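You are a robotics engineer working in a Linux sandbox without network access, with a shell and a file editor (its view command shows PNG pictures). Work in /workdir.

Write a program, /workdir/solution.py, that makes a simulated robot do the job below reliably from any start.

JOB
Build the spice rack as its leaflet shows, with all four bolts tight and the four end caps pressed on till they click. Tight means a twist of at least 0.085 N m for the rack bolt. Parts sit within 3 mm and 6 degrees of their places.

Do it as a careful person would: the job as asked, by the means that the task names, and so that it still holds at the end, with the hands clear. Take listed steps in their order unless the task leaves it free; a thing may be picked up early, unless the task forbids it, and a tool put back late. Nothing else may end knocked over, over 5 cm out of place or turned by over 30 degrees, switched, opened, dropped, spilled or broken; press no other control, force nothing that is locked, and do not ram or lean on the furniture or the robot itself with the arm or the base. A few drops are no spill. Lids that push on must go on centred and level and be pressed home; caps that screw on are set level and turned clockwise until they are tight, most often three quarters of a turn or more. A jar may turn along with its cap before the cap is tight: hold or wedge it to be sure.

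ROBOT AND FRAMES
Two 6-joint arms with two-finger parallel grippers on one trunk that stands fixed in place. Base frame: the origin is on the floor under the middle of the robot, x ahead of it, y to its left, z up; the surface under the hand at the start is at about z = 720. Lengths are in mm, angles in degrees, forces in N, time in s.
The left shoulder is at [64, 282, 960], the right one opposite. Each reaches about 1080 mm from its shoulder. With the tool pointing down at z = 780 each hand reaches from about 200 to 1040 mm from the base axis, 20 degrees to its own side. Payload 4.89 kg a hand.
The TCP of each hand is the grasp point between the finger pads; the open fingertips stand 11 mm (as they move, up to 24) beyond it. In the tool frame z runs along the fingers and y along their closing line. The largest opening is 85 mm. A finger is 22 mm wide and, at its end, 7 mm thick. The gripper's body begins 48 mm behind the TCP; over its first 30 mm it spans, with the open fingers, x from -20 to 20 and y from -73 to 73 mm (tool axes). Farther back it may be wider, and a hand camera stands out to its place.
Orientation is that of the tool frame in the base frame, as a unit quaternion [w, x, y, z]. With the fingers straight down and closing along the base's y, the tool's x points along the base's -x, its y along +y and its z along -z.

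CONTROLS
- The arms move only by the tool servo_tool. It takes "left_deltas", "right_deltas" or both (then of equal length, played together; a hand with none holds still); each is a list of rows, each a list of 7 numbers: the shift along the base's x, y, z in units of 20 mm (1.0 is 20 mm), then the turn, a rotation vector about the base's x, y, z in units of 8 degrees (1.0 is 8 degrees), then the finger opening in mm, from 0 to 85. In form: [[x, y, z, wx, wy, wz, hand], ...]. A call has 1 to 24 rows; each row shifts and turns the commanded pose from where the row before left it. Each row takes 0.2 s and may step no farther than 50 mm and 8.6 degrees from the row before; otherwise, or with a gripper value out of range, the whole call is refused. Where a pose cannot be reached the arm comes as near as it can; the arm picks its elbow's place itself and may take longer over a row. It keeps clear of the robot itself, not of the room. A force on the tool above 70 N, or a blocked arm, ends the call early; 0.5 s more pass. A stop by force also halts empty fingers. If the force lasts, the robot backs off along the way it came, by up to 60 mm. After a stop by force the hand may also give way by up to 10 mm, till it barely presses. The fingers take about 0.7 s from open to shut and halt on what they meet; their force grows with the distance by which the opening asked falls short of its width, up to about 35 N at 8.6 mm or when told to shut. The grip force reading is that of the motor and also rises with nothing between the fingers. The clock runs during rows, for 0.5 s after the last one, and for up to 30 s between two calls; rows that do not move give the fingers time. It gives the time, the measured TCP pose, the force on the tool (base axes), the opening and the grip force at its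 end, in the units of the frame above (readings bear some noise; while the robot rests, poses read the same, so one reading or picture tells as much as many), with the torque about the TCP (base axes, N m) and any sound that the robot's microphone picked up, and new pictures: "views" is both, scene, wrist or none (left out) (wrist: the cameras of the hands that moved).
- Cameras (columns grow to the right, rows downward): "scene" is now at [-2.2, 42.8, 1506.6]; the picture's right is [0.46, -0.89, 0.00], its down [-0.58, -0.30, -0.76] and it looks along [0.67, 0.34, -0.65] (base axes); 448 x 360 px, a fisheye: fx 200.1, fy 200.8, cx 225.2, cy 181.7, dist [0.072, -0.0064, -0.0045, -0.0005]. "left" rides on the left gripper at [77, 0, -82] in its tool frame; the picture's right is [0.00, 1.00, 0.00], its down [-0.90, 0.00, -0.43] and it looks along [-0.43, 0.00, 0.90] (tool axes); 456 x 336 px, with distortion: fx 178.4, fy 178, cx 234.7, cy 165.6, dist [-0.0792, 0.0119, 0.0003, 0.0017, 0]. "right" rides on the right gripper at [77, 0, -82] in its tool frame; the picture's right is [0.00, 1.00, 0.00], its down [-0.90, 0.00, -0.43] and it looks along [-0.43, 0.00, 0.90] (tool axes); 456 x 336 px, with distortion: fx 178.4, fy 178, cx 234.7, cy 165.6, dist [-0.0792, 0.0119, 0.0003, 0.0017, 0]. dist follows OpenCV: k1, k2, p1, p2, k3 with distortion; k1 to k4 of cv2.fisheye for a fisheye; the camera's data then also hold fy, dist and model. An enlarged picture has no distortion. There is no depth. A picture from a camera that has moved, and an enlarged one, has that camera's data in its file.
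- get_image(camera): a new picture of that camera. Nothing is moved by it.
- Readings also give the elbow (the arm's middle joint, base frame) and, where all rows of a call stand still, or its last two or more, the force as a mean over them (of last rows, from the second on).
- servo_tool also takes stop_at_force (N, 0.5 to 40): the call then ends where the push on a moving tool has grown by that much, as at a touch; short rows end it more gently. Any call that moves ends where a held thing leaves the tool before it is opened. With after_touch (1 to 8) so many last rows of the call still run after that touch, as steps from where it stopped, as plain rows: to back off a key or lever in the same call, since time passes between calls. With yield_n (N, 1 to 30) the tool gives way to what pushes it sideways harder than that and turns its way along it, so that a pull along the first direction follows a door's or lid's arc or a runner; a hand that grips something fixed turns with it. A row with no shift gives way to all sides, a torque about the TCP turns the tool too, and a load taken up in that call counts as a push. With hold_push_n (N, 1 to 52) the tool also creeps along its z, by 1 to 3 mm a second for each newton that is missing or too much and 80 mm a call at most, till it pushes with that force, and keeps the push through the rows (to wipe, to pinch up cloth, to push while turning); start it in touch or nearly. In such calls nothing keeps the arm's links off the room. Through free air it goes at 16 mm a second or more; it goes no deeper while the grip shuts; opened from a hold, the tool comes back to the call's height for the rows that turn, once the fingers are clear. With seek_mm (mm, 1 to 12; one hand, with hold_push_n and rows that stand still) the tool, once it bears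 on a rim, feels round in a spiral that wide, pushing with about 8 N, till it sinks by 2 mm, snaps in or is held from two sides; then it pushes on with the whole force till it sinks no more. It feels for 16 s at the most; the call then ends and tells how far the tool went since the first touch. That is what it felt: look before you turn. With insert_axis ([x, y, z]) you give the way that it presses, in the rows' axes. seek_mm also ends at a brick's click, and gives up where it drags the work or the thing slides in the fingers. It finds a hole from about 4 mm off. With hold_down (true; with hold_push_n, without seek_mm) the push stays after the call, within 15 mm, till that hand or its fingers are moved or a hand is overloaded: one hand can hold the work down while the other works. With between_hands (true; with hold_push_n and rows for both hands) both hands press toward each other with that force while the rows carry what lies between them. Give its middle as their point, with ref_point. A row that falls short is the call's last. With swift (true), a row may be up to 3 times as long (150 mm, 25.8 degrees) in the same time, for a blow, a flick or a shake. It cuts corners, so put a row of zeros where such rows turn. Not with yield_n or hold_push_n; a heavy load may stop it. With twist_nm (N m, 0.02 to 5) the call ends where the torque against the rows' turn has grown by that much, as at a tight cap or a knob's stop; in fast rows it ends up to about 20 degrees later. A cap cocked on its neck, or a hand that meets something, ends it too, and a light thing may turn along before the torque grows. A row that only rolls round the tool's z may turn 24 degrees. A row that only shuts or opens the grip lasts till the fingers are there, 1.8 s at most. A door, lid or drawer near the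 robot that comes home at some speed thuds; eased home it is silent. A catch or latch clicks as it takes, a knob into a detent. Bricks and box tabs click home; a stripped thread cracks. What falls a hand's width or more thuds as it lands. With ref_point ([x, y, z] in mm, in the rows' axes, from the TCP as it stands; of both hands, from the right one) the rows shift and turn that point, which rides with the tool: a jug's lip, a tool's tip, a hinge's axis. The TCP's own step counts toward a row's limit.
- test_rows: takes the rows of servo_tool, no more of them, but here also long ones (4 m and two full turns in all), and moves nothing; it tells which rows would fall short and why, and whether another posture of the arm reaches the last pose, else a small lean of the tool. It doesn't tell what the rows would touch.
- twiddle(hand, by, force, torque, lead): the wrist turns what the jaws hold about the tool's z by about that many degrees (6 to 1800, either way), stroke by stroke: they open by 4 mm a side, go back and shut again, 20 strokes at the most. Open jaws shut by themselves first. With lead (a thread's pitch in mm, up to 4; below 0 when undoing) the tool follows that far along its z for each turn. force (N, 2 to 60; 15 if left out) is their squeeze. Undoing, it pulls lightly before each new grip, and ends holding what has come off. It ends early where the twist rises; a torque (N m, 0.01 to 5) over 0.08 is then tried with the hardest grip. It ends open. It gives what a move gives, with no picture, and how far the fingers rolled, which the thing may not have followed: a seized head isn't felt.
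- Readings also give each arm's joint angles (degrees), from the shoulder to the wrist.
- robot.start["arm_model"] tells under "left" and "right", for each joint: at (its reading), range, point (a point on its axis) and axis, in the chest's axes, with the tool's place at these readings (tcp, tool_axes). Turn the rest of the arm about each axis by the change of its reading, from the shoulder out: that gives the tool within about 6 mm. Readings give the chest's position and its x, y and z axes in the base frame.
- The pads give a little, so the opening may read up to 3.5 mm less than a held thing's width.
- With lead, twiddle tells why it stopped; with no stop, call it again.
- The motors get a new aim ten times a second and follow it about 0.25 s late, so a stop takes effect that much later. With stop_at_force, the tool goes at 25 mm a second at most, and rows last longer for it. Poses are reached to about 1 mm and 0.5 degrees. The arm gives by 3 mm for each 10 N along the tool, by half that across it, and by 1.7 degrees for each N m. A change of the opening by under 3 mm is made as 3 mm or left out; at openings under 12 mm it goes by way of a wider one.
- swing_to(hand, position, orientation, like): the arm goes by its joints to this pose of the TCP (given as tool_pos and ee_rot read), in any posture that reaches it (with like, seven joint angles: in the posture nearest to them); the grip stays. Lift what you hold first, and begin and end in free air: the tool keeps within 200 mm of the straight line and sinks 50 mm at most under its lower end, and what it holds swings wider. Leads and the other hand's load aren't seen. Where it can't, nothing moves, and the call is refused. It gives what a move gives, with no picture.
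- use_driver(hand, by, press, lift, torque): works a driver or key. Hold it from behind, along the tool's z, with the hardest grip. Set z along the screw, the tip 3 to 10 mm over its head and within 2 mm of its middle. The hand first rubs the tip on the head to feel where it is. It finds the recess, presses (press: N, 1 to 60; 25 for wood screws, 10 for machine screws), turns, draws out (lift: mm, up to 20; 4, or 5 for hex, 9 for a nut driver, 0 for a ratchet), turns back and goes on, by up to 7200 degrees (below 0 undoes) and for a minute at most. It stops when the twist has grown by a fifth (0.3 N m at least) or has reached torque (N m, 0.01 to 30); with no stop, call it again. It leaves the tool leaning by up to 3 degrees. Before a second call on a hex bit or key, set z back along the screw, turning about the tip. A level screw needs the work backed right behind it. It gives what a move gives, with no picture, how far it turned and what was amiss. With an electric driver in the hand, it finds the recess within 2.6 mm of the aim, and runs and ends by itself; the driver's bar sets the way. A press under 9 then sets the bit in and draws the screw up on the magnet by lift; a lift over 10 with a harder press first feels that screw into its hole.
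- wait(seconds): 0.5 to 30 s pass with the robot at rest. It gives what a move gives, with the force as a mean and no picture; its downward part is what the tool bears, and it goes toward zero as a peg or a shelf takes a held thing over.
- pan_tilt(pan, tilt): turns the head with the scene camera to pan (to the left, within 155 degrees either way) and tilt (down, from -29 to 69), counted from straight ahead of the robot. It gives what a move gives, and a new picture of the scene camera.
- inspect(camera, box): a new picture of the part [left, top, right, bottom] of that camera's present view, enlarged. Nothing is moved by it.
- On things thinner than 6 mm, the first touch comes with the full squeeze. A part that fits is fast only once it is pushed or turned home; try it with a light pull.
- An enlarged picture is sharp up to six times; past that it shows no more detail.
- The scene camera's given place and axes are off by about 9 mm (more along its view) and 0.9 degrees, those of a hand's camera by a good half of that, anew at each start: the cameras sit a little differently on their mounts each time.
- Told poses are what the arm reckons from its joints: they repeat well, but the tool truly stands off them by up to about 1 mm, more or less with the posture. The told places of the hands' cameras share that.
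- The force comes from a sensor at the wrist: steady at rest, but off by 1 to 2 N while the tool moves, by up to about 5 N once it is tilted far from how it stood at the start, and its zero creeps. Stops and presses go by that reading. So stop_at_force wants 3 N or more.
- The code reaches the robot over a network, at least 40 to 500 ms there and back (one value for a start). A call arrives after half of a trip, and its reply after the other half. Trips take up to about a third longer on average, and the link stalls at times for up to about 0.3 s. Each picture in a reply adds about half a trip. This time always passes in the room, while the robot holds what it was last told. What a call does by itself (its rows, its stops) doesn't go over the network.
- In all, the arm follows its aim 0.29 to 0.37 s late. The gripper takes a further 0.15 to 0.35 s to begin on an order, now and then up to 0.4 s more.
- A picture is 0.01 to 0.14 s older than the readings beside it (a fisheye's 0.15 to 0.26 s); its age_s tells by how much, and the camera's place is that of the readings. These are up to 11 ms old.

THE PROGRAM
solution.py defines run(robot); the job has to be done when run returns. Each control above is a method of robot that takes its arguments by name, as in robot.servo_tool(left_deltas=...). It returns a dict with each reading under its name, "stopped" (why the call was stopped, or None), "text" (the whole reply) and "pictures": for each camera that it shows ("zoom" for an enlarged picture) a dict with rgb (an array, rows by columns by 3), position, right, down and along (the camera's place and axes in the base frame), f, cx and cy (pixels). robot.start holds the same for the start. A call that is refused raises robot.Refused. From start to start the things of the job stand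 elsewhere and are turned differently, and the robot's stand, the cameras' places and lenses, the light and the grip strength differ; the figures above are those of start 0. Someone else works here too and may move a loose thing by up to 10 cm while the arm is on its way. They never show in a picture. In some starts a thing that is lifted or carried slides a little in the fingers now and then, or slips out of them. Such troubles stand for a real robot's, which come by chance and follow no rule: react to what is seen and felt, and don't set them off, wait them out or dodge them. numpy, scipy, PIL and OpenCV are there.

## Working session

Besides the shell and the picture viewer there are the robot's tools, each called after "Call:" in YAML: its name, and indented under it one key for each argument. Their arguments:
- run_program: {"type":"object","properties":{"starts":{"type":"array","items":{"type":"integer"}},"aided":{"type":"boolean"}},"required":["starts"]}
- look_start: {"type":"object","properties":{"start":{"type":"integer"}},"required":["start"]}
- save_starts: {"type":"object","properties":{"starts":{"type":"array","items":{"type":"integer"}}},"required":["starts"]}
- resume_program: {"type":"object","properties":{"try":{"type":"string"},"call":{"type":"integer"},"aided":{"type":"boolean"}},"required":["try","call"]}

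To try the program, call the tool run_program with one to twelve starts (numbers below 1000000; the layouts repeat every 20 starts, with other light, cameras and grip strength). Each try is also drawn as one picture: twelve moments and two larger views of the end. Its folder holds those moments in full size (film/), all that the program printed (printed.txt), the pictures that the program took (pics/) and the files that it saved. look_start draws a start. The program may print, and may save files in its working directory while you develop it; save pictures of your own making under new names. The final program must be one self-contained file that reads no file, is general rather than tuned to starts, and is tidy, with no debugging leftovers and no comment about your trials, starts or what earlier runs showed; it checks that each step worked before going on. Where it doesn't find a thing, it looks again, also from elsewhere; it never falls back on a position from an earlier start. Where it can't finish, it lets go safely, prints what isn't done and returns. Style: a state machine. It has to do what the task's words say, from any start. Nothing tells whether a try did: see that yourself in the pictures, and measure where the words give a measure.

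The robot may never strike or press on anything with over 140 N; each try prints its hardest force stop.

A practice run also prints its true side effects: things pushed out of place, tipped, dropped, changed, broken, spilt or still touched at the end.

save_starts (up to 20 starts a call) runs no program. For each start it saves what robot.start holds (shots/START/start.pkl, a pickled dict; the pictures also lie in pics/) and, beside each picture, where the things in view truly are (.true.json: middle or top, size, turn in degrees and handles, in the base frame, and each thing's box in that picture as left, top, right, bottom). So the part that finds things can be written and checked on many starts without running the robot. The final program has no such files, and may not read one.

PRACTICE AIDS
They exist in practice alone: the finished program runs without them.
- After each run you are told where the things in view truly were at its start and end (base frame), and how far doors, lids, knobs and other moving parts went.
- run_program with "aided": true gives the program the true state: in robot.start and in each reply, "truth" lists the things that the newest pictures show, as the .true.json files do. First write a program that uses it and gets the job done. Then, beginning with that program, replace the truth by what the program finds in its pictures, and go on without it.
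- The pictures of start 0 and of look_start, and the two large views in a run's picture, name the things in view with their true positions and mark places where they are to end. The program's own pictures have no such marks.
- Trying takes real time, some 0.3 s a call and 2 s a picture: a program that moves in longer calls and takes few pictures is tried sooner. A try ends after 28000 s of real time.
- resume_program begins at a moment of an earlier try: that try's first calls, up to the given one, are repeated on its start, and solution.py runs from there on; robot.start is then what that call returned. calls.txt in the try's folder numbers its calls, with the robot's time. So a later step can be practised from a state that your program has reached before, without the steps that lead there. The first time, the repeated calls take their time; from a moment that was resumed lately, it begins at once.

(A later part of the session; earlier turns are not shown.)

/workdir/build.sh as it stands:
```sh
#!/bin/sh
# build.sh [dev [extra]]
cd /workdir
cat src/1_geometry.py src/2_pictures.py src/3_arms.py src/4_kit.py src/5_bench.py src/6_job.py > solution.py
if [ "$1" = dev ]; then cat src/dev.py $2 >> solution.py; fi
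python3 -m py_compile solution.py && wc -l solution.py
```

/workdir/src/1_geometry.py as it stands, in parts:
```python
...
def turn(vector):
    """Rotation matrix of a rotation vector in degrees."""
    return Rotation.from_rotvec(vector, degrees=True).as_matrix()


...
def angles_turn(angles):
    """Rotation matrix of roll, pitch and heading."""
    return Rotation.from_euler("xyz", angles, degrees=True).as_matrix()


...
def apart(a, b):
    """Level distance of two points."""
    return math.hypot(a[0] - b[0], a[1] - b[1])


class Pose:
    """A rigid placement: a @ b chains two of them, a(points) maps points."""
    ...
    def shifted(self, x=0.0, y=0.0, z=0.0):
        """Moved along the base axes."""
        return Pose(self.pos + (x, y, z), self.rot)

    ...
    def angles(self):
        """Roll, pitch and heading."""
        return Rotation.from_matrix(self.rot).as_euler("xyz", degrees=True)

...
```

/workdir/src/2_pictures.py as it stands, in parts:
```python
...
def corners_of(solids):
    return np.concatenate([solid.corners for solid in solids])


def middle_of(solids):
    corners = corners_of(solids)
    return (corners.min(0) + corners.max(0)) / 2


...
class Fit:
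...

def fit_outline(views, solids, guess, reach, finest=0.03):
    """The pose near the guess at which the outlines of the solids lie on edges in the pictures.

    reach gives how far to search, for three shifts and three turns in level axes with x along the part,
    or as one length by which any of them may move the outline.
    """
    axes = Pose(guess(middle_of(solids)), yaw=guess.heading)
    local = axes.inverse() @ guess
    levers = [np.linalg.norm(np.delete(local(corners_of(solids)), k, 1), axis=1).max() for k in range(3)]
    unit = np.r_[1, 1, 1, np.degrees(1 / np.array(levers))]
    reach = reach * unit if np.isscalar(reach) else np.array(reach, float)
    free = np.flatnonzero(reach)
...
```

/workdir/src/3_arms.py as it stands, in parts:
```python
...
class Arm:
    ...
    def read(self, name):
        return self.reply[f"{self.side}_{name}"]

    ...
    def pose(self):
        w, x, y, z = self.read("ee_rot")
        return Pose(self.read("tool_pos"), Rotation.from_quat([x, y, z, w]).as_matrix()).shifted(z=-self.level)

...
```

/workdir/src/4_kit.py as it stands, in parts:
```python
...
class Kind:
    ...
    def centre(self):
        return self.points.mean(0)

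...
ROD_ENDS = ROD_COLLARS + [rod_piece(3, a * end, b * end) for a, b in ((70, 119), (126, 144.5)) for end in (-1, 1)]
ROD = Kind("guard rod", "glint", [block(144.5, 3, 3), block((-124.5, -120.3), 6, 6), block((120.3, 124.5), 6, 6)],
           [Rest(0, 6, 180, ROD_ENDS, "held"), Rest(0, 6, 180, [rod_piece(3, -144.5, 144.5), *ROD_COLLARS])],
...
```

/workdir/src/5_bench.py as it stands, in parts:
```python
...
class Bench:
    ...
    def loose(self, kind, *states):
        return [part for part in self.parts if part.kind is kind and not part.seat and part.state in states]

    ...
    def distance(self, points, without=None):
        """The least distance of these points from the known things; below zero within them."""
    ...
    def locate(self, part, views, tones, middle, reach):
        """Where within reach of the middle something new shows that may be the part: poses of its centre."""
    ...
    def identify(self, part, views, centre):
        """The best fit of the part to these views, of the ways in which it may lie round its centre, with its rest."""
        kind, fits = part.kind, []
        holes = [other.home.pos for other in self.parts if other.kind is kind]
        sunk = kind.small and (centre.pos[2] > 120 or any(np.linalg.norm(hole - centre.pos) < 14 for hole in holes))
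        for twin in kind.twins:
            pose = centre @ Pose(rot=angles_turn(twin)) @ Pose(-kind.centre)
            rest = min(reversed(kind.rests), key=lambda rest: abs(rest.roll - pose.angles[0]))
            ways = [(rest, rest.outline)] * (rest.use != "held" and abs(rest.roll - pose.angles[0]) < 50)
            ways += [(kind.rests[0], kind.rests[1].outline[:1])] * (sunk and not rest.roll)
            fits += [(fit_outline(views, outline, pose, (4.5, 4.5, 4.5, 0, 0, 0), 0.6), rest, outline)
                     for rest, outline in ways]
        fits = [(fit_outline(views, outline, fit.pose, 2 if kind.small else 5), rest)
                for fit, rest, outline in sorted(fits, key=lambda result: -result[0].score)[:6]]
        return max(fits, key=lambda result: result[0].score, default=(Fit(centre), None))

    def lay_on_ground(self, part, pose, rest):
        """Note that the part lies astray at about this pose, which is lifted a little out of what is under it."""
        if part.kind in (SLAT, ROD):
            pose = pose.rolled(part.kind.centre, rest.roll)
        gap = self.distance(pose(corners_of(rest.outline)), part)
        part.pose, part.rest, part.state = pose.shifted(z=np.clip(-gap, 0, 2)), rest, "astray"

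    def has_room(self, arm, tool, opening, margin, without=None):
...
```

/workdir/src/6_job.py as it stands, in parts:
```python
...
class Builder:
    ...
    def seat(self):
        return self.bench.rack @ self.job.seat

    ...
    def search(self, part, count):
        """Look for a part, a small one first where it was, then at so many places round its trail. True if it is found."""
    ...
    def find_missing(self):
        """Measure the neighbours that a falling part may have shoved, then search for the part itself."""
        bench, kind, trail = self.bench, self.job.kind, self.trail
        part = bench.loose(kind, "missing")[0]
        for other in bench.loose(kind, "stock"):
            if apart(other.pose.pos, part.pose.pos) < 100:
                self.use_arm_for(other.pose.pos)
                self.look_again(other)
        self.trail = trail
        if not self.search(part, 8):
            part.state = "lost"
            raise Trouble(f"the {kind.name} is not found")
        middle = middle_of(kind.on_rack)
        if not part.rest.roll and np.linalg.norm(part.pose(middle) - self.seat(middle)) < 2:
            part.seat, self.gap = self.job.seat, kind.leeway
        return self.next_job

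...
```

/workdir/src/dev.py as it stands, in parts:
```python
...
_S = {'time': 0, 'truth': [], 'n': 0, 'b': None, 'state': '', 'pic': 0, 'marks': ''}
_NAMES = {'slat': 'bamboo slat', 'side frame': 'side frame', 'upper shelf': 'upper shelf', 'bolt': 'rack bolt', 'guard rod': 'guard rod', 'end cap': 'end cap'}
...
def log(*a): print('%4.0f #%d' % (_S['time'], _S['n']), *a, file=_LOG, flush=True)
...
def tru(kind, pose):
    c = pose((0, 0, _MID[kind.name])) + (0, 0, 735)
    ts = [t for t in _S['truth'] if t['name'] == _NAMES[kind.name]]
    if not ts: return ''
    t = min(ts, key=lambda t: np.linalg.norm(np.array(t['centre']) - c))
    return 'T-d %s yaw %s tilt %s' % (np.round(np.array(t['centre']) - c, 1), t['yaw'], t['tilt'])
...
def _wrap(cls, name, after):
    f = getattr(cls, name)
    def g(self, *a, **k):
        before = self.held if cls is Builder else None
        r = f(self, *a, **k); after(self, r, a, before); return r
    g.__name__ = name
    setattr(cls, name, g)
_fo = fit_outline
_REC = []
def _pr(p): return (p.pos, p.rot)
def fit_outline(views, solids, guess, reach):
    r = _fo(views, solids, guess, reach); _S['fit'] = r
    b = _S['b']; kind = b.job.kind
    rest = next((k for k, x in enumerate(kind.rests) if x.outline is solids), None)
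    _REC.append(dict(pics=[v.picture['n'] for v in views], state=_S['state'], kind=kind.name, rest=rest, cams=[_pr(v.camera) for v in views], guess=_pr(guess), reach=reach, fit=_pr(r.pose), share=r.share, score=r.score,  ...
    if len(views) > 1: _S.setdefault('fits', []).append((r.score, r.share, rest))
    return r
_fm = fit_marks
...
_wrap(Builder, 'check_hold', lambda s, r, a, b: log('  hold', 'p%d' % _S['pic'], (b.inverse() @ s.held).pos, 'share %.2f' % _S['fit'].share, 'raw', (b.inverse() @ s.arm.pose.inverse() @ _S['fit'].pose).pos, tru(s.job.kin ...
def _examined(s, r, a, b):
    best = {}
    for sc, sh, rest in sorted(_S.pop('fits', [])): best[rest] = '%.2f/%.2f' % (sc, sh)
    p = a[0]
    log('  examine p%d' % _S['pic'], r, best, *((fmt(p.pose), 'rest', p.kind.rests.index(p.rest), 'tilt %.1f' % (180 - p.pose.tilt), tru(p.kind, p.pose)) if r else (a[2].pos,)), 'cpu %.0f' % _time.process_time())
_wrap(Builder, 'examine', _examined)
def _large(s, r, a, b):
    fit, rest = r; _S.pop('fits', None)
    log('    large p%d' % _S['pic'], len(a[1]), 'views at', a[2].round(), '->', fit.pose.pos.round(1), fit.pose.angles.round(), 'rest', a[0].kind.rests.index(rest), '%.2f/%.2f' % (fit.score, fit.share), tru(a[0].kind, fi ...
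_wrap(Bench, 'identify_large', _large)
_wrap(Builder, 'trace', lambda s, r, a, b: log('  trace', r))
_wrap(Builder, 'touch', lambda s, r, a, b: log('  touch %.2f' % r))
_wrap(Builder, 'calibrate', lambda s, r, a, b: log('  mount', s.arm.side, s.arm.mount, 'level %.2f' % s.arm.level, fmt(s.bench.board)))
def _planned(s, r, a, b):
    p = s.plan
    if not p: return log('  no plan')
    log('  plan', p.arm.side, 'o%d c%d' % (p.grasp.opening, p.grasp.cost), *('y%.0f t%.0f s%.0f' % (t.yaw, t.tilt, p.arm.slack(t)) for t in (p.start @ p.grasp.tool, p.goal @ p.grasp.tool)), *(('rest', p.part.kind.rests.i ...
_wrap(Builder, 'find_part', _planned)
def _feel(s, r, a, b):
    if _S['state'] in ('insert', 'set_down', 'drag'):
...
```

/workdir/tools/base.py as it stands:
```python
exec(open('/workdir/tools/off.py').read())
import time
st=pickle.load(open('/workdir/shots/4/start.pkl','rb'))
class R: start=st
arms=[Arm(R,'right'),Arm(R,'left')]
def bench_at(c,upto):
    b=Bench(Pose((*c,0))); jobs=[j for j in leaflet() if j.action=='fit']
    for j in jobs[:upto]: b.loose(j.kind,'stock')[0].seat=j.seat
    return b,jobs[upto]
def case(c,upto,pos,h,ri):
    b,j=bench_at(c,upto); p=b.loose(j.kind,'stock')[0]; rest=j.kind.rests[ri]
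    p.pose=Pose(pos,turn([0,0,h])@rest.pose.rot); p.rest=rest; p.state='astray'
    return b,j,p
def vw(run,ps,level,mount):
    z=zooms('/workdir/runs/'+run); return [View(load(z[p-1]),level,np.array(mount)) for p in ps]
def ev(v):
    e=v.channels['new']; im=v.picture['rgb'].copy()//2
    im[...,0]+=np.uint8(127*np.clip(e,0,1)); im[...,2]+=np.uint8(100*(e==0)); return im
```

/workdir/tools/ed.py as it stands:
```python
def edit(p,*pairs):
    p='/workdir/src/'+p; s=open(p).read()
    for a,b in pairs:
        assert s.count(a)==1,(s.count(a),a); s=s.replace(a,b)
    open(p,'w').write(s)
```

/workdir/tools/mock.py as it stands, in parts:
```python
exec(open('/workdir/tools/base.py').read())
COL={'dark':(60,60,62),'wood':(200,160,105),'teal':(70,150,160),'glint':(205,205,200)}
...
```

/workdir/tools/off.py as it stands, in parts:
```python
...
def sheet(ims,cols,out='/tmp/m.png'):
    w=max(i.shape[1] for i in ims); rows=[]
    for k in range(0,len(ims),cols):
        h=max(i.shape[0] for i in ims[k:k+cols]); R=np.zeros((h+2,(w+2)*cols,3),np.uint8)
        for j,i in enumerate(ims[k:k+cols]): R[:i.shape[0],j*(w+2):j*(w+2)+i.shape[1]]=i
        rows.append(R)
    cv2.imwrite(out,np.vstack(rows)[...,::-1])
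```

```bash
cd /workdir && cat > /tmp/e2.py <<'E'
exec(open('/workdir/tools/ed.py').read())
edit('5_bench.py',
('''        """Note that the part lies astray at about this pose, which is lifted a little out of what is under it."""''',
 '''        """Note that the part lies astray at about this pose; where it is that near to something, it rests on it."""'''),
('''        gap = self.distance(pose(corners_of(rest.outline)), part)
        part.pose, part.rest, part.state = pose.shifted(z=np.clip(-gap, 0, 2)), rest, "astray"
''','''        gap = self.distance([min(pose(corners_of(rest.outline)), key=lambda corner: corner[2])], part)
        part.pose, part.rest, part.state = pose.shifted(z=-gap * (abs(gap) < 2)), rest, "astray"
'''))
edit('6_job.py',
('''        middle = middle_of(kind.on_rack)
        if not part.rest.roll and np.linalg.norm(part.pose(middle) - self.seat(middle)) < 2:
''','''        miss = part.pose(middle_of(kind.on_rack)) - self.seat(middle_of(kind.on_rack))
        if not part.rest.roll and np.linalg.norm(miss * (1, 1, 0.6)) < 2:
'''))
edit('dev.py',
(open('/workdir/src/dev.py').read().split("def _examined")[1].split("_wrap(Builder, 'touch'")[0].join(["def _examined",""]),
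'''def _examined(s, r, a, b):
    p = a[0]
    log('  examine p%d' % _S['pic'], r, *((p.pose.pos.round(1), p.pose.angles.round(), 'rest', p.kind.rests.index(p.rest), tru(p.kind, p.pose)) if r else (a[1].pos.round(),)), 'cpu %.0f' % _time.process_time())
_wrap(Builder, 'examine', _examined)
def _identified(s, r, a, b):
    fit, rest = r
    log('    identify', len(a[1]), 'views', fit.pose.pos.round(1), fit.pose.angles.round(), 'rest', rest and a[0].kind.rests.index(rest), '%.2f/%.2f' % (fit.score, fit.share), tru(a[0].kind, fit.pose))
_wrap(Bench, 'identify', _identified)
def _located(s, r, a, b):
    import copy
    _REC.append(dict(locate=True, pics=[v.picture['n'] for v in a[1]], cams=[_pr(v.camera) for v in a[1]], fingers=[v.fingers for v in a[1]], tones=dict(a[2]), middle=a[3], reach=a[4], part=s.parts.index(a[0]), board=_pr(s.board), rack=_pr(s.rack),
        parts=[(_pr(p.pose), _pr(p.home), p.seat and _pr(p.seat), p.state) for p in s.parts], truths=[t for t in _S['truth'] if t['name'] == _NAMES[a[0].kind.name]], state=_S['state'], kind=a[0].kind.name))
    log('    locate p%d' % _S['pic'], len(a[1]), 'views at', a[3].round(), '->', *(p.pos.round() for p in r), 'cpu %.0f' % _time.process_time())
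_wrap(Bench, 'locate', _located)
'''),
("def fit_outline(views, solids, guess, reach):\n    r = _fo(views, solids, guess, reach); _S['fit'] = r\n","def fit_outline(views, solids, guess, reach, finest=0.03):\n    r = _fo(views, solids, guess, reach, finest); _S['fit'] = r\n    if finest > 0.1: return r\n"),
("    if len(views) > 1: _S.setdefault('fits', []).append((r.score, r.share, rest))\n",""),
("    log('  plan', p.arm.side","    log('  plan', p.arm.side"),
("_wrap(Builder, 'find_part', _planned)","_wrap(Builder, 'find_part', _planned)\n_wrap(Builder, 'choose_way', lambda s, r, a, b: (not s.plan or s.plan.rest) and _planned(s, r, a, b))"),
)
E
python3 /tmp/e2.py && ./build.sh dev; z=$(ls runs/031_start25/pics/*zoom.json | sed -n 94p); cat $z | cut -c1-400; for r in 031_start22 031_start25 031_start28 031_start39 028_start24 028_start32; do echo == $r; grep -E "examine.*True" runs/$r/log.txt | sed 's/{.*}//' | cut -c1-150; done
```

```text
1931 solution.py
{"position": [670.3, -245.9, 909.1], "right": [-0.0008, 1.0, 0.0034], "down": [0.903, -0.0007, 0.4297], "along": [0.4297, 0.0034, -0.903], "f": 672.4, "cx": 641.1, "cy": 442.6, "age_s": 0.098}
== 031_start22
 447 #224   examine p65 True  [ 639.99 -162.48   16.6 ] h-174.59 rest 1 tilt 77.0 T-d [-0.8 -0.3  0.3] yaw -171.0 tilt 77 cpu 24
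 508 #251   examine p72 True  [ 762.74 -233.44    6.2 ] h-22.98 rest 1 tilt 77.0 T-d [-1.  -1.2 -0.3] yaw -20.0 tilt 77 cpu 31
 828 #406   examine p130 True  [784.5  221.23 132.52] h1.12 rest 2 tilt 156.7 T-d [-3.2 44.1 -4.3] yaw 90.0 tilt 0 cpu 85
 953 #470   examine p159 True  [739.06 220.25 131.56] h5.92 rest 2 tilt 165.9 T-d [36.9 44.8 -3.8] yaw 90.0 tilt 0 cpu 119
1123 #557   examine p199 True  [738.53 214.54 139.2 ] h-40.97 rest 1 tilt 77.0 T-d [34.  44.2 -1.3] yaw 90.0 tilt 0 cpu 166
1156 #575   examine p204 True  [746.73 217.03 131.96] h-34.40 rest 2 tilt 160.6  cpu 174
1268 #631   examine p228 True  [740.23 224.5   33.2 ] h108.78 rest 1 tilt 77.0  cpu 201
1396 #683   examine p240 True  [ 703.34 -236.28   19.97] h-47.21 rest 1 tilt 77.0 T-d [-0.4 -0.3  0.9] yaw 139.0 tilt 85 cpu 234
1465 #710   examine p245 True  [ 754.33 -237.2     6.2 ] h-41.16 rest 1 tilt 77.0 T-d [-0.8 -1.  -0.3] yaw 179.0 tilt 77 cpu 254
== 031_start25
 536 #260   examine p81 True  [ 640.48 -170.7     0.  ] h-90.51 rest 2 tilt 180.0 T-d [-0.5 -3.3 -4.5] yaw -36.0 tilt 77 cpu 41
 626 #307   examine p94 True  [ 682.23 -329.     20.2 ] h115.39 rest 1 tilt 77.0 T-d [8.2 3.6 1.7] yaw -40.0 tilt 77 cpu 48
 670 #325   examine p100 True  [ 682.25 -328.9    20.  ] h115.98 rest 1 tilt 77.0 T-d [8.2 3.5 1.9] yaw -40.0 tilt 77 cpu 56
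 717 #345   examine p106 True  [ 682.11 -328.76   20.03] h116.55 rest 1 tilt 77.0 T-d [8.3 3.5 1.9] yaw -40.0 tilt 77 cpu 63
 762 #364   examine p112 True  [ 681.8  -328.54   19.9 ] h118.42 rest 1 tilt 77.0 T-d [8.5 3.5 2. ] yaw -40.0 tilt 77 cpu 70
 841 #402   examine p121 True  [ 673.31 -307.35    6.2 ] h-129.11 rest 1 tilt 77.0 T-d [-0.7  0.6 -0.3] yaw 92.0 tilt 77 cpu 76
 880 #418   examine p126 True  [ 673.41 -307.24    6.2 ] h-129.24 rest 1 tilt 77.0 T-d [-0.8  0.5 -0.3] yaw 92.0 tilt 77 cpu 83
 917 #432   examine p131 True  [ 673.42 -307.23    6.2 ] h-128.93 rest 1 tilt 77.0 T-d [-0.9  0.4 -0.3] yaw 92.0 tilt 77 cpu 89
 953 #446   examine p136 True  [ 673.25 -307.1     6.2 ] h-128.89 rest 1 tilt 77.0 T-d [-0.7  0.3 -0.3] yaw 92.0 tilt 77 cpu 94
 990 #463   examine p140 True  [ 676.77 -303.82    6.2 ] h-128.38 rest 1 tilt 77.0 T-d [-0.3 -0.  -0.3] yaw -140.0 tilt 77 cpu 99
1042 #485   examine p145 True  [ 750.29 -338.19    6.2 ] h-52.92 rest 1 tilt 77.0 T-d [ 0.1  0.2 -0.3] yaw -56.0 tilt 77 cpu 105
1237 #569   examine p174 True  [ 671.75 -314.42    6.2 ] h-13.74 rest 1 tilt 77.0 T-d [-0.7  0.4 -0.3] yaw -154.0 tilt 77 cpu 138
1293 #594   examine p179 True  [ 754.88 -336.63    6.2 ] h-45.52 rest 1 tilt 77.0 T-d [-0.8 -0.2 -0.3] yaw 175.0 tilt 77 cpu 145
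== 031_start28
 535 #260   examine p84 True  [ 509.62 -212.42   12.91] h-7.69 rest 1 tilt 77.0 T-d [ 1.3  4.2 -2. ] yaw 153.0 tilt 131 cpu 49
 582 #281   examine p91 True  [ 510.43 -212.39   13.37] h-3.31 rest 1 tilt 77.0 T-d [ 1.1  4.1 -2.5] yaw 153.0 tilt 131 cpu 56
 626 #300   examine p98 True  [ 509.62 -212.57   13.34] h-7.42 rest 1 tilt 77.0 T-d [ 1.3  4.4 -2.4] yaw 153.0 tilt 131 cpu 64
 749 #363   examine p105 True  [ 510.23 -212.64   13.5 ] h-7.31 rest 1 tilt 77.0 T-d [ 1.7  4.4 -2.6] yaw 149.0 tilt 130 cpu 71
 796 #384   examine p112 True  [ 510.02 -212.83   10.56] h-8.54 rest 1 tilt 77.0 T-d [1.8 4.6 0.4] yaw 149.0 tilt 130 cpu 78
 982 #470   examine p144 True  [632.28   0.59  30.36] h146.01 rest 1 tilt 77.0 T-d [-114.7 -193.7  -19.4] yaw 149.0 tilt 130 cpu 109
== 031_start39
 551 #281   examine p92 True  [ 570.25 -273.57    6.2 ] h-129.64 rest 1 tilt 77.0 T-d [-0.6  0.9 -0.3] yaw -142.0 tilt 77 cpu 53
 688 #351   examine p107 True  [ 622.77 -390.59   20.09] h-63.30 rest 1 tilt 77.0 T-d [-1.2  0.9  0.8] yaw -145.0 tilt 65 cpu 60
 745 #378   examine p114 True  [ 754.78 -388.86    6.2 ] h-35.80 rest 1 tilt 77.0 T-d [-0.6  0.1 -0.3] yaw -77.0 tilt 77 cpu 67
 880 #447   examine p131 True  [ 766.97 -198.16    6.2 ] h5.28 rest 1 tilt 77.0 T-d [-0.2 -0.1 -0.3] yaw -134.0 tilt 77 cpu 77
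== 028_start24
 427 #242   examine p73 True  [ 600.31 -220.1     8.07] h179.45 rest 2 tilt 180.0 T-d [ -15.3 -164.9   -2.6] yaw -90.0 tilt 0 cpu 19
 571 #326   examine p103 True  [ 650.92 -354.87    6.2 ] h30.12 rest 1 tilt 77.0 T-d [ 0.2 -0.3 -0.3] yaw -110.0 tilt 77 cpu 35
 656 #372   examine p117 True  [ 600.03 -218.33    4.85] h179.45 rest 2 tilt 180.0 T-d [  47.  -129.7   -9.4] yaw -110.0 tilt 77 cpu 45
 683 #382   examine p120 True  [ 635.43 -352.97    4.14] h-20.27 rest 1 tilt 77.0 T-d [-0.3 -0.8  1.8] yaw -8.0 tilt 77 cpu 49
 711 #394   examine p124 True  [ 642.48 -356.03    6.2 ] h-21.10 rest 1 tilt 77.0 T-d [-0.5 -0.7 -0.3] yaw -34.0 tilt 77 cpu 54
 763 #421   examine p132 True  [ 689.16 -259.51   19.04] h0.56 rest 1 tilt 0.1 T-d [-0.2 -0.5 -0. ] yaw 0.0 tilt 9 cpu 64
 888 #484   examine p147 True  [ 677.21 -245.35   18.61] h2.45 rest 1 tilt 0.1 T-d [-0.2 -0.7  0.4] yaw 2.0 tilt 52 cpu 77
1028 #558   examine p167 True  [ 593.29 -345.75    9.25] h-172.74 rest 2 tilt 90.0 T-d [ 0.5 -0.  -0.2] yaw -172.0 tilt 90 cpu 83
1106 #605   examine p180 True  [ 651.87 -321.57   22.  ] h-0.85 rest 0 tilt 0.0 T-d [ 0.1 -0.4  0.3] yaw -91.0 tilt 0 cpu 88
1194 #659   examine p196 True  [ 741.62 -331.01   11.6 ] h104.89 rest 0 tilt 0.0 T-d [-146.6  -24.     6.7] yaw -172.0 tilt 90 cpu 95
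1229 #672   examine p200 True  [ 593.08 -345.67    9.25] h-172.16 rest 2 tilt 90.0 T-d [ 0.6 -0.1 -0.2] yaw -171.0 tilt 90 cpu 103
1263 #684   examine p204 True  [ 593.04 -345.55    9.25] h-172.16 rest 2 tilt 90.0 T-d [ 0.7 -0.2 -0.2] yaw -171.0 tilt 90 cpu 111
1297 #696   examine p208 True  [ 593.05 -345.65    9.25] h-172.98 rest 2 tilt 90.0 T-d [-0.2 -0.1 -0.2] yaw -171.0 tilt 90 cpu 119
1333 #710   examine p212 True  [ 592.85 -345.28    9.25] h-171.13 rest 2 tilt 90.0 T-d [-0.3 -0.5 -0.2] yaw -170.0 tilt 90 cpu 128
1367 #722   examine p216 True  [ 593.21 -344.89    9.25] h-172.06 rest 2 tilt 90.0 T-d [ 0.5  0.1 -0.2] yaw -171.0 tilt 90 cpu 136
1401 #735   examine p220 True  [ 593.07 -344.99    9.25] h-171.40 rest 2 tilt 90.0 T-d [ 0.5  0.2 -0.2] yaw -171.0 tilt 90 cpu 143
1434 #747   examine p224 True  [ 593.02 -344.93    9.25] h-172.09 rest 2 tilt 90.0 T-d [ 0.7  0.1 -0.2] yaw -171.0 tilt 90 cpu 151
1468 #759   examine p228 True  [ 593.06 -344.79    9.25] h-172.47 rest 2 tilt 90.0 T-d [-0.3  0.  -0.2] yaw -171.0 tilt 90 cpu 158
1502 #772   examine p232 True  [ 593.02 -344.92    9.25] h-172.12 rest 2 tilt 90.0 T-d [-0.3  0.1 -0.2] yaw -171.0 tilt 90 cpu 165
1535 #784   examine p236 True  [ 592.99 -344.83    9.25] h-172.80 rest 2 tilt 90.0 T-d [-0.2  0.1 -0.2] yaw -172.0 tilt 90 cpu 172
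1567 #796   examine p240 True  [ 592.89 -344.92    9.25] h-173.52 rest 2 tilt 90.0 T-d [ 0.1  0.2 -0.2] yaw -172.0 tilt 90 cpu 178
1599 #808   examine p244 True  [ 593.06 -344.59    9.25] h-172.67 rest 2 tilt 90.0 T-d [-0.2 -0.2 -0.2] yaw -171.0 tilt 90 cpu 185
1632 #820   examine p248 True  [ 593.22 -344.67    9.25] h-172.72 rest 2 tilt 90.0 T-d [ 0.6 -0.1 -0.2] yaw -172.0 tilt 90 cpu 193
1665 #832   examine p252 True  [ 593.12 -344.65    9.25] h-172.72 rest 2 tilt 90.0 T-d [ 0.7 -0.1 -0.2] yaw -172.0 tilt 90 cpu 201
1700 #845   examine p256 True  [ 593.22 -344.54    9.25] h-173.65 rest 2 tilt 90.0 T-d [-0.3 -0.2 -0.2] yaw -172.0 tilt 90 cpu 208
== 028_start32
 141 #72   examine p24 True  [583.74 324.45  19.42] h87.96 rest 0 tilt 0.0 T-d [0.3 0.6 0.6] yaw -92.0 tilt 0 cpu 6
 433 #217   examine p66 True  [ 548.91 -335.44   22.  ] h-0.54 rest 0 tilt 0.0 T-d [0.1 0.4 0.5] yaw -84.0 tilt 0 cpu 12
 524 #266   examine p80 True  [ 583.73 -335.57   22.  ] h-0.04 rest 0 tilt 0.0 T-d [0.3 0.6 0.5] yaw -89.0 tilt 0 cpu 15
 686 #350   examine p110 True  [ 608.69 -357.93    6.2 ] h89.04 rest 1 tilt 77.0 T-d [ 0.6  0.8 -0.3] yaw -132.0 tilt 77 cpu 32
 732 #374   examine p117 True  [701.87 -97.51 139.2 ] h-67.41 rest 1 tilt 77.0 T-d [-17.5 259.3  -1.3] yaw -89.0 tilt 0 cpu 36
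 762 #386   examine p121 True  [ 607.86 -364.33    6.2 ] h87.27 rest 1 tilt 77.0 T-d [ 0.4  0.9 -0.3] yaw -95.0 tilt 76 cpu 41
 794 #398   examine p125 True  [ 606.28 -370.95    6.2 ] h77.02 rest 1 tilt 77.0 T-d [-0.2  0.1 -0.3] yaw -63.0 tilt 77 cpu 47
1159 #606   examine p214 True  [ 600.98 -223.55   19.53] h1.60 rest 1 tilt 77.0 T-d [127.2 110.3 118.4] yaw -19.0 tilt 0 cpu 107
1236 #648   examine p234 True  [ 599.81 -169.75    4.51] h2.10 rest 2 tilt 180.0 T-d [128.2  64.7 123. ] yaw -19.0 tilt 0 cpu 118
1291 #677   examine p242 True  [ 688.68 -210.29   18.62] h0.11 rest 0 tilt 0.1 T-d [0.3 0.3 0.4] yaw 0.0 tilt 9 cpu 124
1418 #735   examine p255 True  [ 689.04 -185.42    9.56] h8.99 rest 0 tilt 2.8 T-d [-1.   1.4  9.4] yaw 9.0 tilt 99 cpu 135
1535 #790   examine p269 True  [ 555.32 -272.07   22.  ] h92.34 rest 0 tilt 0.0 T-d [-0.3  0.1  0.3] yaw -88.0 tilt 0 cpu 138
1599 #820   examine p278 True  [ 554.4  -272.78   22.  ] h92.64 rest 0 tilt 0.0 T-d [0.6 0.8 0.3] yaw -87.0 tilt 0 cpu 140
1697 #869   examine p291 True  [ 602.3  -273.09   22.  ] h0.77 rest 0 tilt 0.0 T-d [-0.3  0.1  0.3] yaw -89.0 tilt 0 cpu 143
2918 #1631   examine p423 True  [ 603.97 -273.18   25.07] h87.65 rest 0 tilt 0.0 T-d [0.  0.2 1.2] yaw -91.0 tilt 26 cpu 149
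3734 #2085   examine p537 True  [ 678.4  -169.22    9.25] h108.86 rest 2 tilt 90.0 T-d [ 0.4  0.2 -0.2] yaw 109.0 tilt 90 cpu 182
```

```bash
cd /workdir && cat > /tmp/t1.py <<'E'
exec(open('/workdir/tools/base.py').read())
CASES={'031_start22':[(65,6),(72,6),(130,7),(228,7),(240,8),(245,8)],'031_start25':[(81,6),(94,7),(121,7),(145,7),(174,8)],'031_start28':[(84,6),(112,6),(144,7)],'031_start39':[(92,6),(107,7),(131,8)],
'028_start24':[(73,7),(103,7),(120,8),(132,12),(147,13),(167,14),(180,15),(196,16)],'028_start32':[(66,6),(110,8),(242,12),(255,13),(269,14),(423,15),(537,16)]}
ims=[]
for run,cs in CASES.items():
    L=open('runs/%s/log.txt'%run).read()
    m=re.search(r'mount right \[(.*?)\] level (\S+) \[(.*?)\] h(\S+)',L); mount=[float(v) for v in m[1].split()]; level=float(m[2]); c=[float(v) for v in m[3].split()][:2]
    for p,upto in cs:
        if len(sys.argv)>1 and '%s:%d'%(run[-2:],p) not in sys.argv[1:]: continue
        m=re.search(r'examine p%d True .*?\} \[(.*?)\] h(\S+) rest (\d) tilt (\S+) (?:T-d \[(.*?)\] yaw (\S+) tilt (\S+))?'%p,L)
        b,j=bench_at(c,upto); k=j.kind
        pose=Pose([float(v) for v in m[1].split()],turn([0,0,float(m[2])])@turn([float(m[4]),0,0])); mid={'bolt':-8.5,'guard rod':0,'end cap':-9.3}[k.name]
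        true=pose((0,0,mid))+(np.array([float(v) for v in m[5].split()]) if m[5] else 99)
        part=min(b.loose(k,'stock')+[q for q in b.parts if q.kind is k and q.seat],key=lambda q:apart(q.home.pos,pose.pos))
        for q in b.parts:
            if q.kind is k and q is not part and not q.seat and not k.small: q.state='missing' if upto==13 else q.state
        part.seat=None; part.state='missing'
        V=vw(run,range(p-3,p+1),level,mount); t=time.time(); tones={'dark':-.8,'wood':0.,'teal':0.}
        f=b.locate(part,V,tones,pose(k.centre),14 if k.small else 25)
        ims+=[cv2.resize(ev(v),None,fx=.4,fy=.4) for v in V]; cv2.putText(ims[-4],'%s p%d'%(run[-2:],p),(2,12),0,.42,(255,255,0))
        out='%s p%d %s n%d'%(run[-2:],p,k.name,len(f))
        if f:
            fit,rest=b.identify(part,V,f[0])
            out+=' vote-true %s fit-true %s roll %.0f pitch %.0f rest %d (true tilt %s) %.2f/%.2f'%((f[0].pos-true).round(),(fit.pose((0,0,mid))-true).round(1),*fit.pose.angles[:2],k.rests.index(rest),m[7],fit.score,fit.share)
        print(out,'%.0fs'%(time.time()-t),flush=True)
sheet(ims,8)
E
python3 /tmp/t1.py
```

```text
Traceback (most recent call last):
  File "/tmp/t1.py", line 23, in <module>
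    fit,rest=b.identify(part,V,f[0])
             ~~~~~~~~~~^^^^^^^^^^^^^
  File "<string>", line 130, in identify
TypeError: can't multiply sequence by non-int of type 'numpy.bool'
```

View /tmp/m.png

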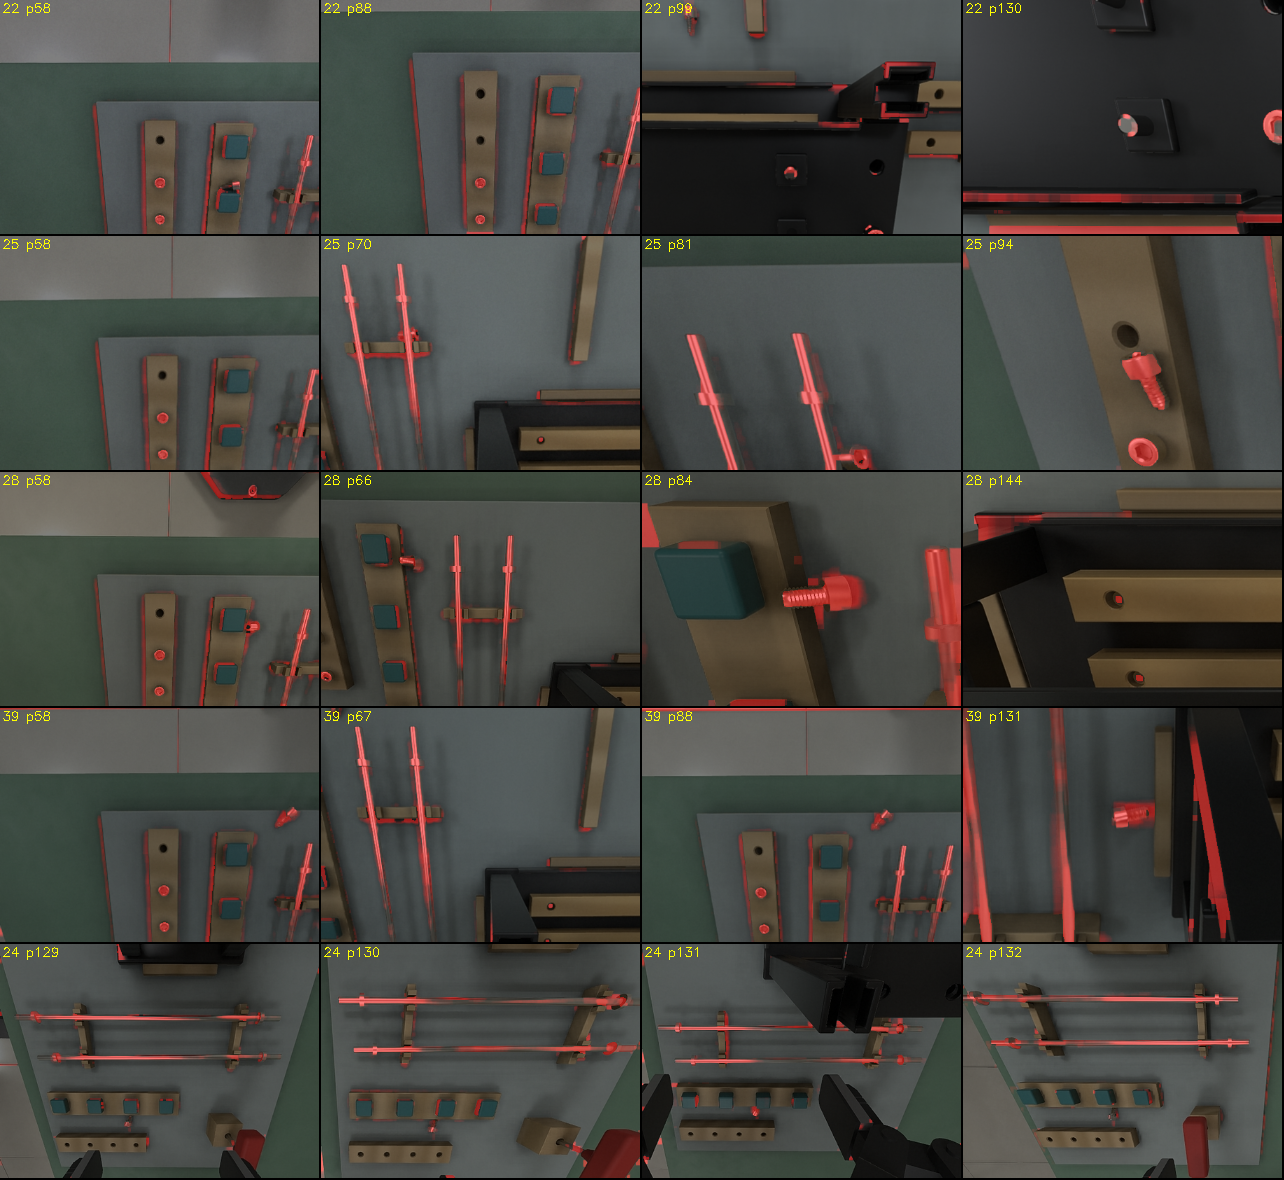

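```bash
cd /workdir && cat > /tmp/e3.py <<'E'
exec(open('/workdir/tools/ed.py').read())
def between(f,a,b):
    s=open('/workdir/src/'+f).read(); i=s.index(a); return s[i:s.index(b,i)]
edit('5_bench.py',
(between('5_bench.py','        kind, fits = part.kind, []\n        holes','    def lay_on_ground'),
'''        kind, starts = part.kind, []
        holes = [other.home.pos for other in self.parts if other.kind is kind]
        sunk = kind.small and (centre.pos[2] > 120 or any(np.linalg.norm(hole - centre.pos) < 14 for hole in holes))
        for twin in kind.twins:
            pose = centre @ Pose(rot=angles_turn(twin)) @ Pose(-kind.centre)
            rest = min(reversed(kind.rests), key=lambda rest: abs(rest.roll - pose.angles[0]))
            if rest.use != "held" and abs(rest.roll - pose.angles[0]) < 50:
                starts.append((pose, rest, rest.outline))
            if sunk and not rest.roll:
                starts.append((pose, kind.rests[0], kind.rests[1].outline[:1]))
        rough = [(fit_outline(views, outline, pose, (4.5, 4.5, 4.5, 0, 0, 0), 0.6), rest, outline)
                 for pose, rest, outline in starts]
        fits = [(fit_outline(views, outline, fit.pose, 2 if kind.small else 5), rest)
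                for fit, rest, outline in sorted(rough, key=lambda result: -result[0].score)[:6]]
        return max(fits, key=lambda result: result[0].score, default=(Fit(centre), None))

'''))
E
python3 /tmp/e3.py && python3 /tmp/t1.py
```

```text
22 p65 bolt n1 vote-true [-0.  5.  2.] fit-true [1.2 0.6 1.8] roll 57 pitch -3 rest 1 (true tilt 77) 1.62/0.97 2s
22 p72 bolt n1 vote-true [ 0. -3. -5.] fit-true [ 0.9  1.  -1.1] roll 80 pitch -0 rest 1 (true tilt 77) 1.20/0.91 3s
22 p130 bolt n3 vote-true [  7. -59.  24.] fit-true [ 10.  -61.8  20.4] roll 7 pitch -4 rest 0 (true tilt 0) 1.02/0.61 2s
22 p228 bolt n0 0s
22 p240 bolt n1 vote-true [-2. -2.  3.] fit-true [-2.5 -2.5 -6.3] roll 4 pitch -4 rest 0 (true tilt 85) 1.51/0.93 3s
22 p245 bolt n1 vote-true [ 0.  0. -2.] fit-true [ 1.2  0.3 -2.2] roll 54 pitch 8 rest 1 (true tilt 77) 1.07/0.86 2s
25 p81 bolt n0 0s
25 p94 bolt n1 vote-true [-2.  0.  4.] fit-true [ 0.6  0.1 -0.1] roll 75 pitch 2 rest 1 (true tilt 77) 1.35/0.95 3s
25 p121 bolt n2 vote-true [-3.  3.  3.] fit-true [ 0.7 -0.5  0. ] roll 75 pitch 1 rest 1 (true tilt 77) 1.48/0.92 3s
25 p145 bolt n0 0s
25 p174 bolt n3 vote-true [ 1. -0. -2.] fit-true [ 0.7 -0.4 -0.3] roll 76 pitch -4 rest 1 (true tilt 77) 1.36/0.98 3s
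28 p84 bolt n1 vote-true [-1. -0.  0.] fit-true [-0.7 -0.2 -0.5] roll 133 pitch 4 rest 1 (true tilt 131) 1.63/0.97 3s
28 p112 bolt n1 vote-true [-1. -1.  1.] fit-true [-0.9  0.  -0.4] roll 132 pitch 8 rest 1 (true tilt 130) 1.63/0.98 3s
28 p144 bolt n0 0s
39 p92 bolt n1 vote-true [-1. -1. -1.] fit-true [ 0.6 -0.9 -0.1] roll 75 pitch -9 rest 1 (true tilt 77) 1.22/0.95 3s
39 p107 bolt n1 vote-true [-2. -2.  4.] fit-true [ 1.4 -0.5 -1.1] roll 59 pitch -6 rest 1 (true tilt 65) 1.55/0.94 3s
39 p131 bolt n1 vote-true [ 0. -4.  1.] fit-true [ 0.2  0.  -0.4] roll 75 pitch 5 rest 1 (true tilt 77) 1.44/0.89 3s
24 p73 bolt n0 0s
24 p103 bolt n1 vote-true [-0.  3. -0.] fit-true [-0.2  0.3  0.4] roll 76 pitch 2 rest 1 (true tilt 77) 1.56/0.94 3s
24 p120 bolt n1 vote-true [-0. -2. -5.] fit-true [ 0.3  0.7 -1.5] roll 77 pitch -12 rest 1 (true tilt 77) 1.72/0.98 2s
24 p132 guard rod n0 8s
24 p147 guard rod n0 6s
24 p167 end cap n1 vote-true [1. 2. 5.] fit-true [-0.4  0.   0.3] roll 90 pitch 1 rest 2 (true tilt 90) 1.45/0.86 2s
24 p180 end cap n1 vote-true [-0.  0.  8.] fit-true [-0.1  0.5  0.4] roll 1 pitch 0 rest 0 (true tilt 0) 2.19/1.00 2s
24 p196 end cap n1 vote-true [146.  24.   3.] fit-true [146.5  24.    0.8] roll -180 pitch -0 rest 3 (true tilt 90) 1.46/0.93 2s
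32 p66 bolt n1 vote-true [-0. -0.  8.] fit-true [ 0.6 -0.2 -0.7] roll 1 pitch -5 rest 0 (true tilt 0) 1.71/0.99 2s
32 p110 bolt n1 vote-true [ 3. -2.  2.] fit-true [-0.6 -0.7 -0.3] roll 76 pitch -1 rest 1 (true tilt 77) 1.30/0.94 3s
32 p242 guard rod n0 7s
32 p255 guard rod n0 8s
32 p269 end cap n1 vote-true [ 1. -0.  6.] fit-true [0.3 0.  0.3] roll 1 pitch -0 rest 0 (true tilt 0) 2.03/1.00 2s
32 p423 end cap n1 vote-true [ 0. -0.  6.] fit-true [-0.8 -0.1  0.7] roll 0 pitch 26 rest 0 (true tilt 26) 2.02/1.00 1s
32 p537 end cap n1 vote-true [ 0. -0.  4.] fit-true [-0.3 -0.2  0. ] roll 88 pitch 0 rest 2 (true tilt 90) 1.46/0.95 2s
```

```bash
cd /workdir && sed -i 's/fx=.4,fy=.4/fx=.7,fy=.7/; s/sheet(ims,8)/sheet(ims,4)/' /tmp/t1.py && python3 /tmp/t1.py 25:145 25:81 22:240 24:132 32:255
```

```text
22 p240 bolt n1 vote-true [-2. -2.  3.] fit-true [-2.5 -2.5 -6.3] roll 4 pitch -4 rest 0 (true tilt 85) 1.51/0.93 2s
25 p81 bolt n0 0s
25 p145 bolt n0 0s
24 p132 guard rod n0 8s
32 p255 guard rod n0 8s
```

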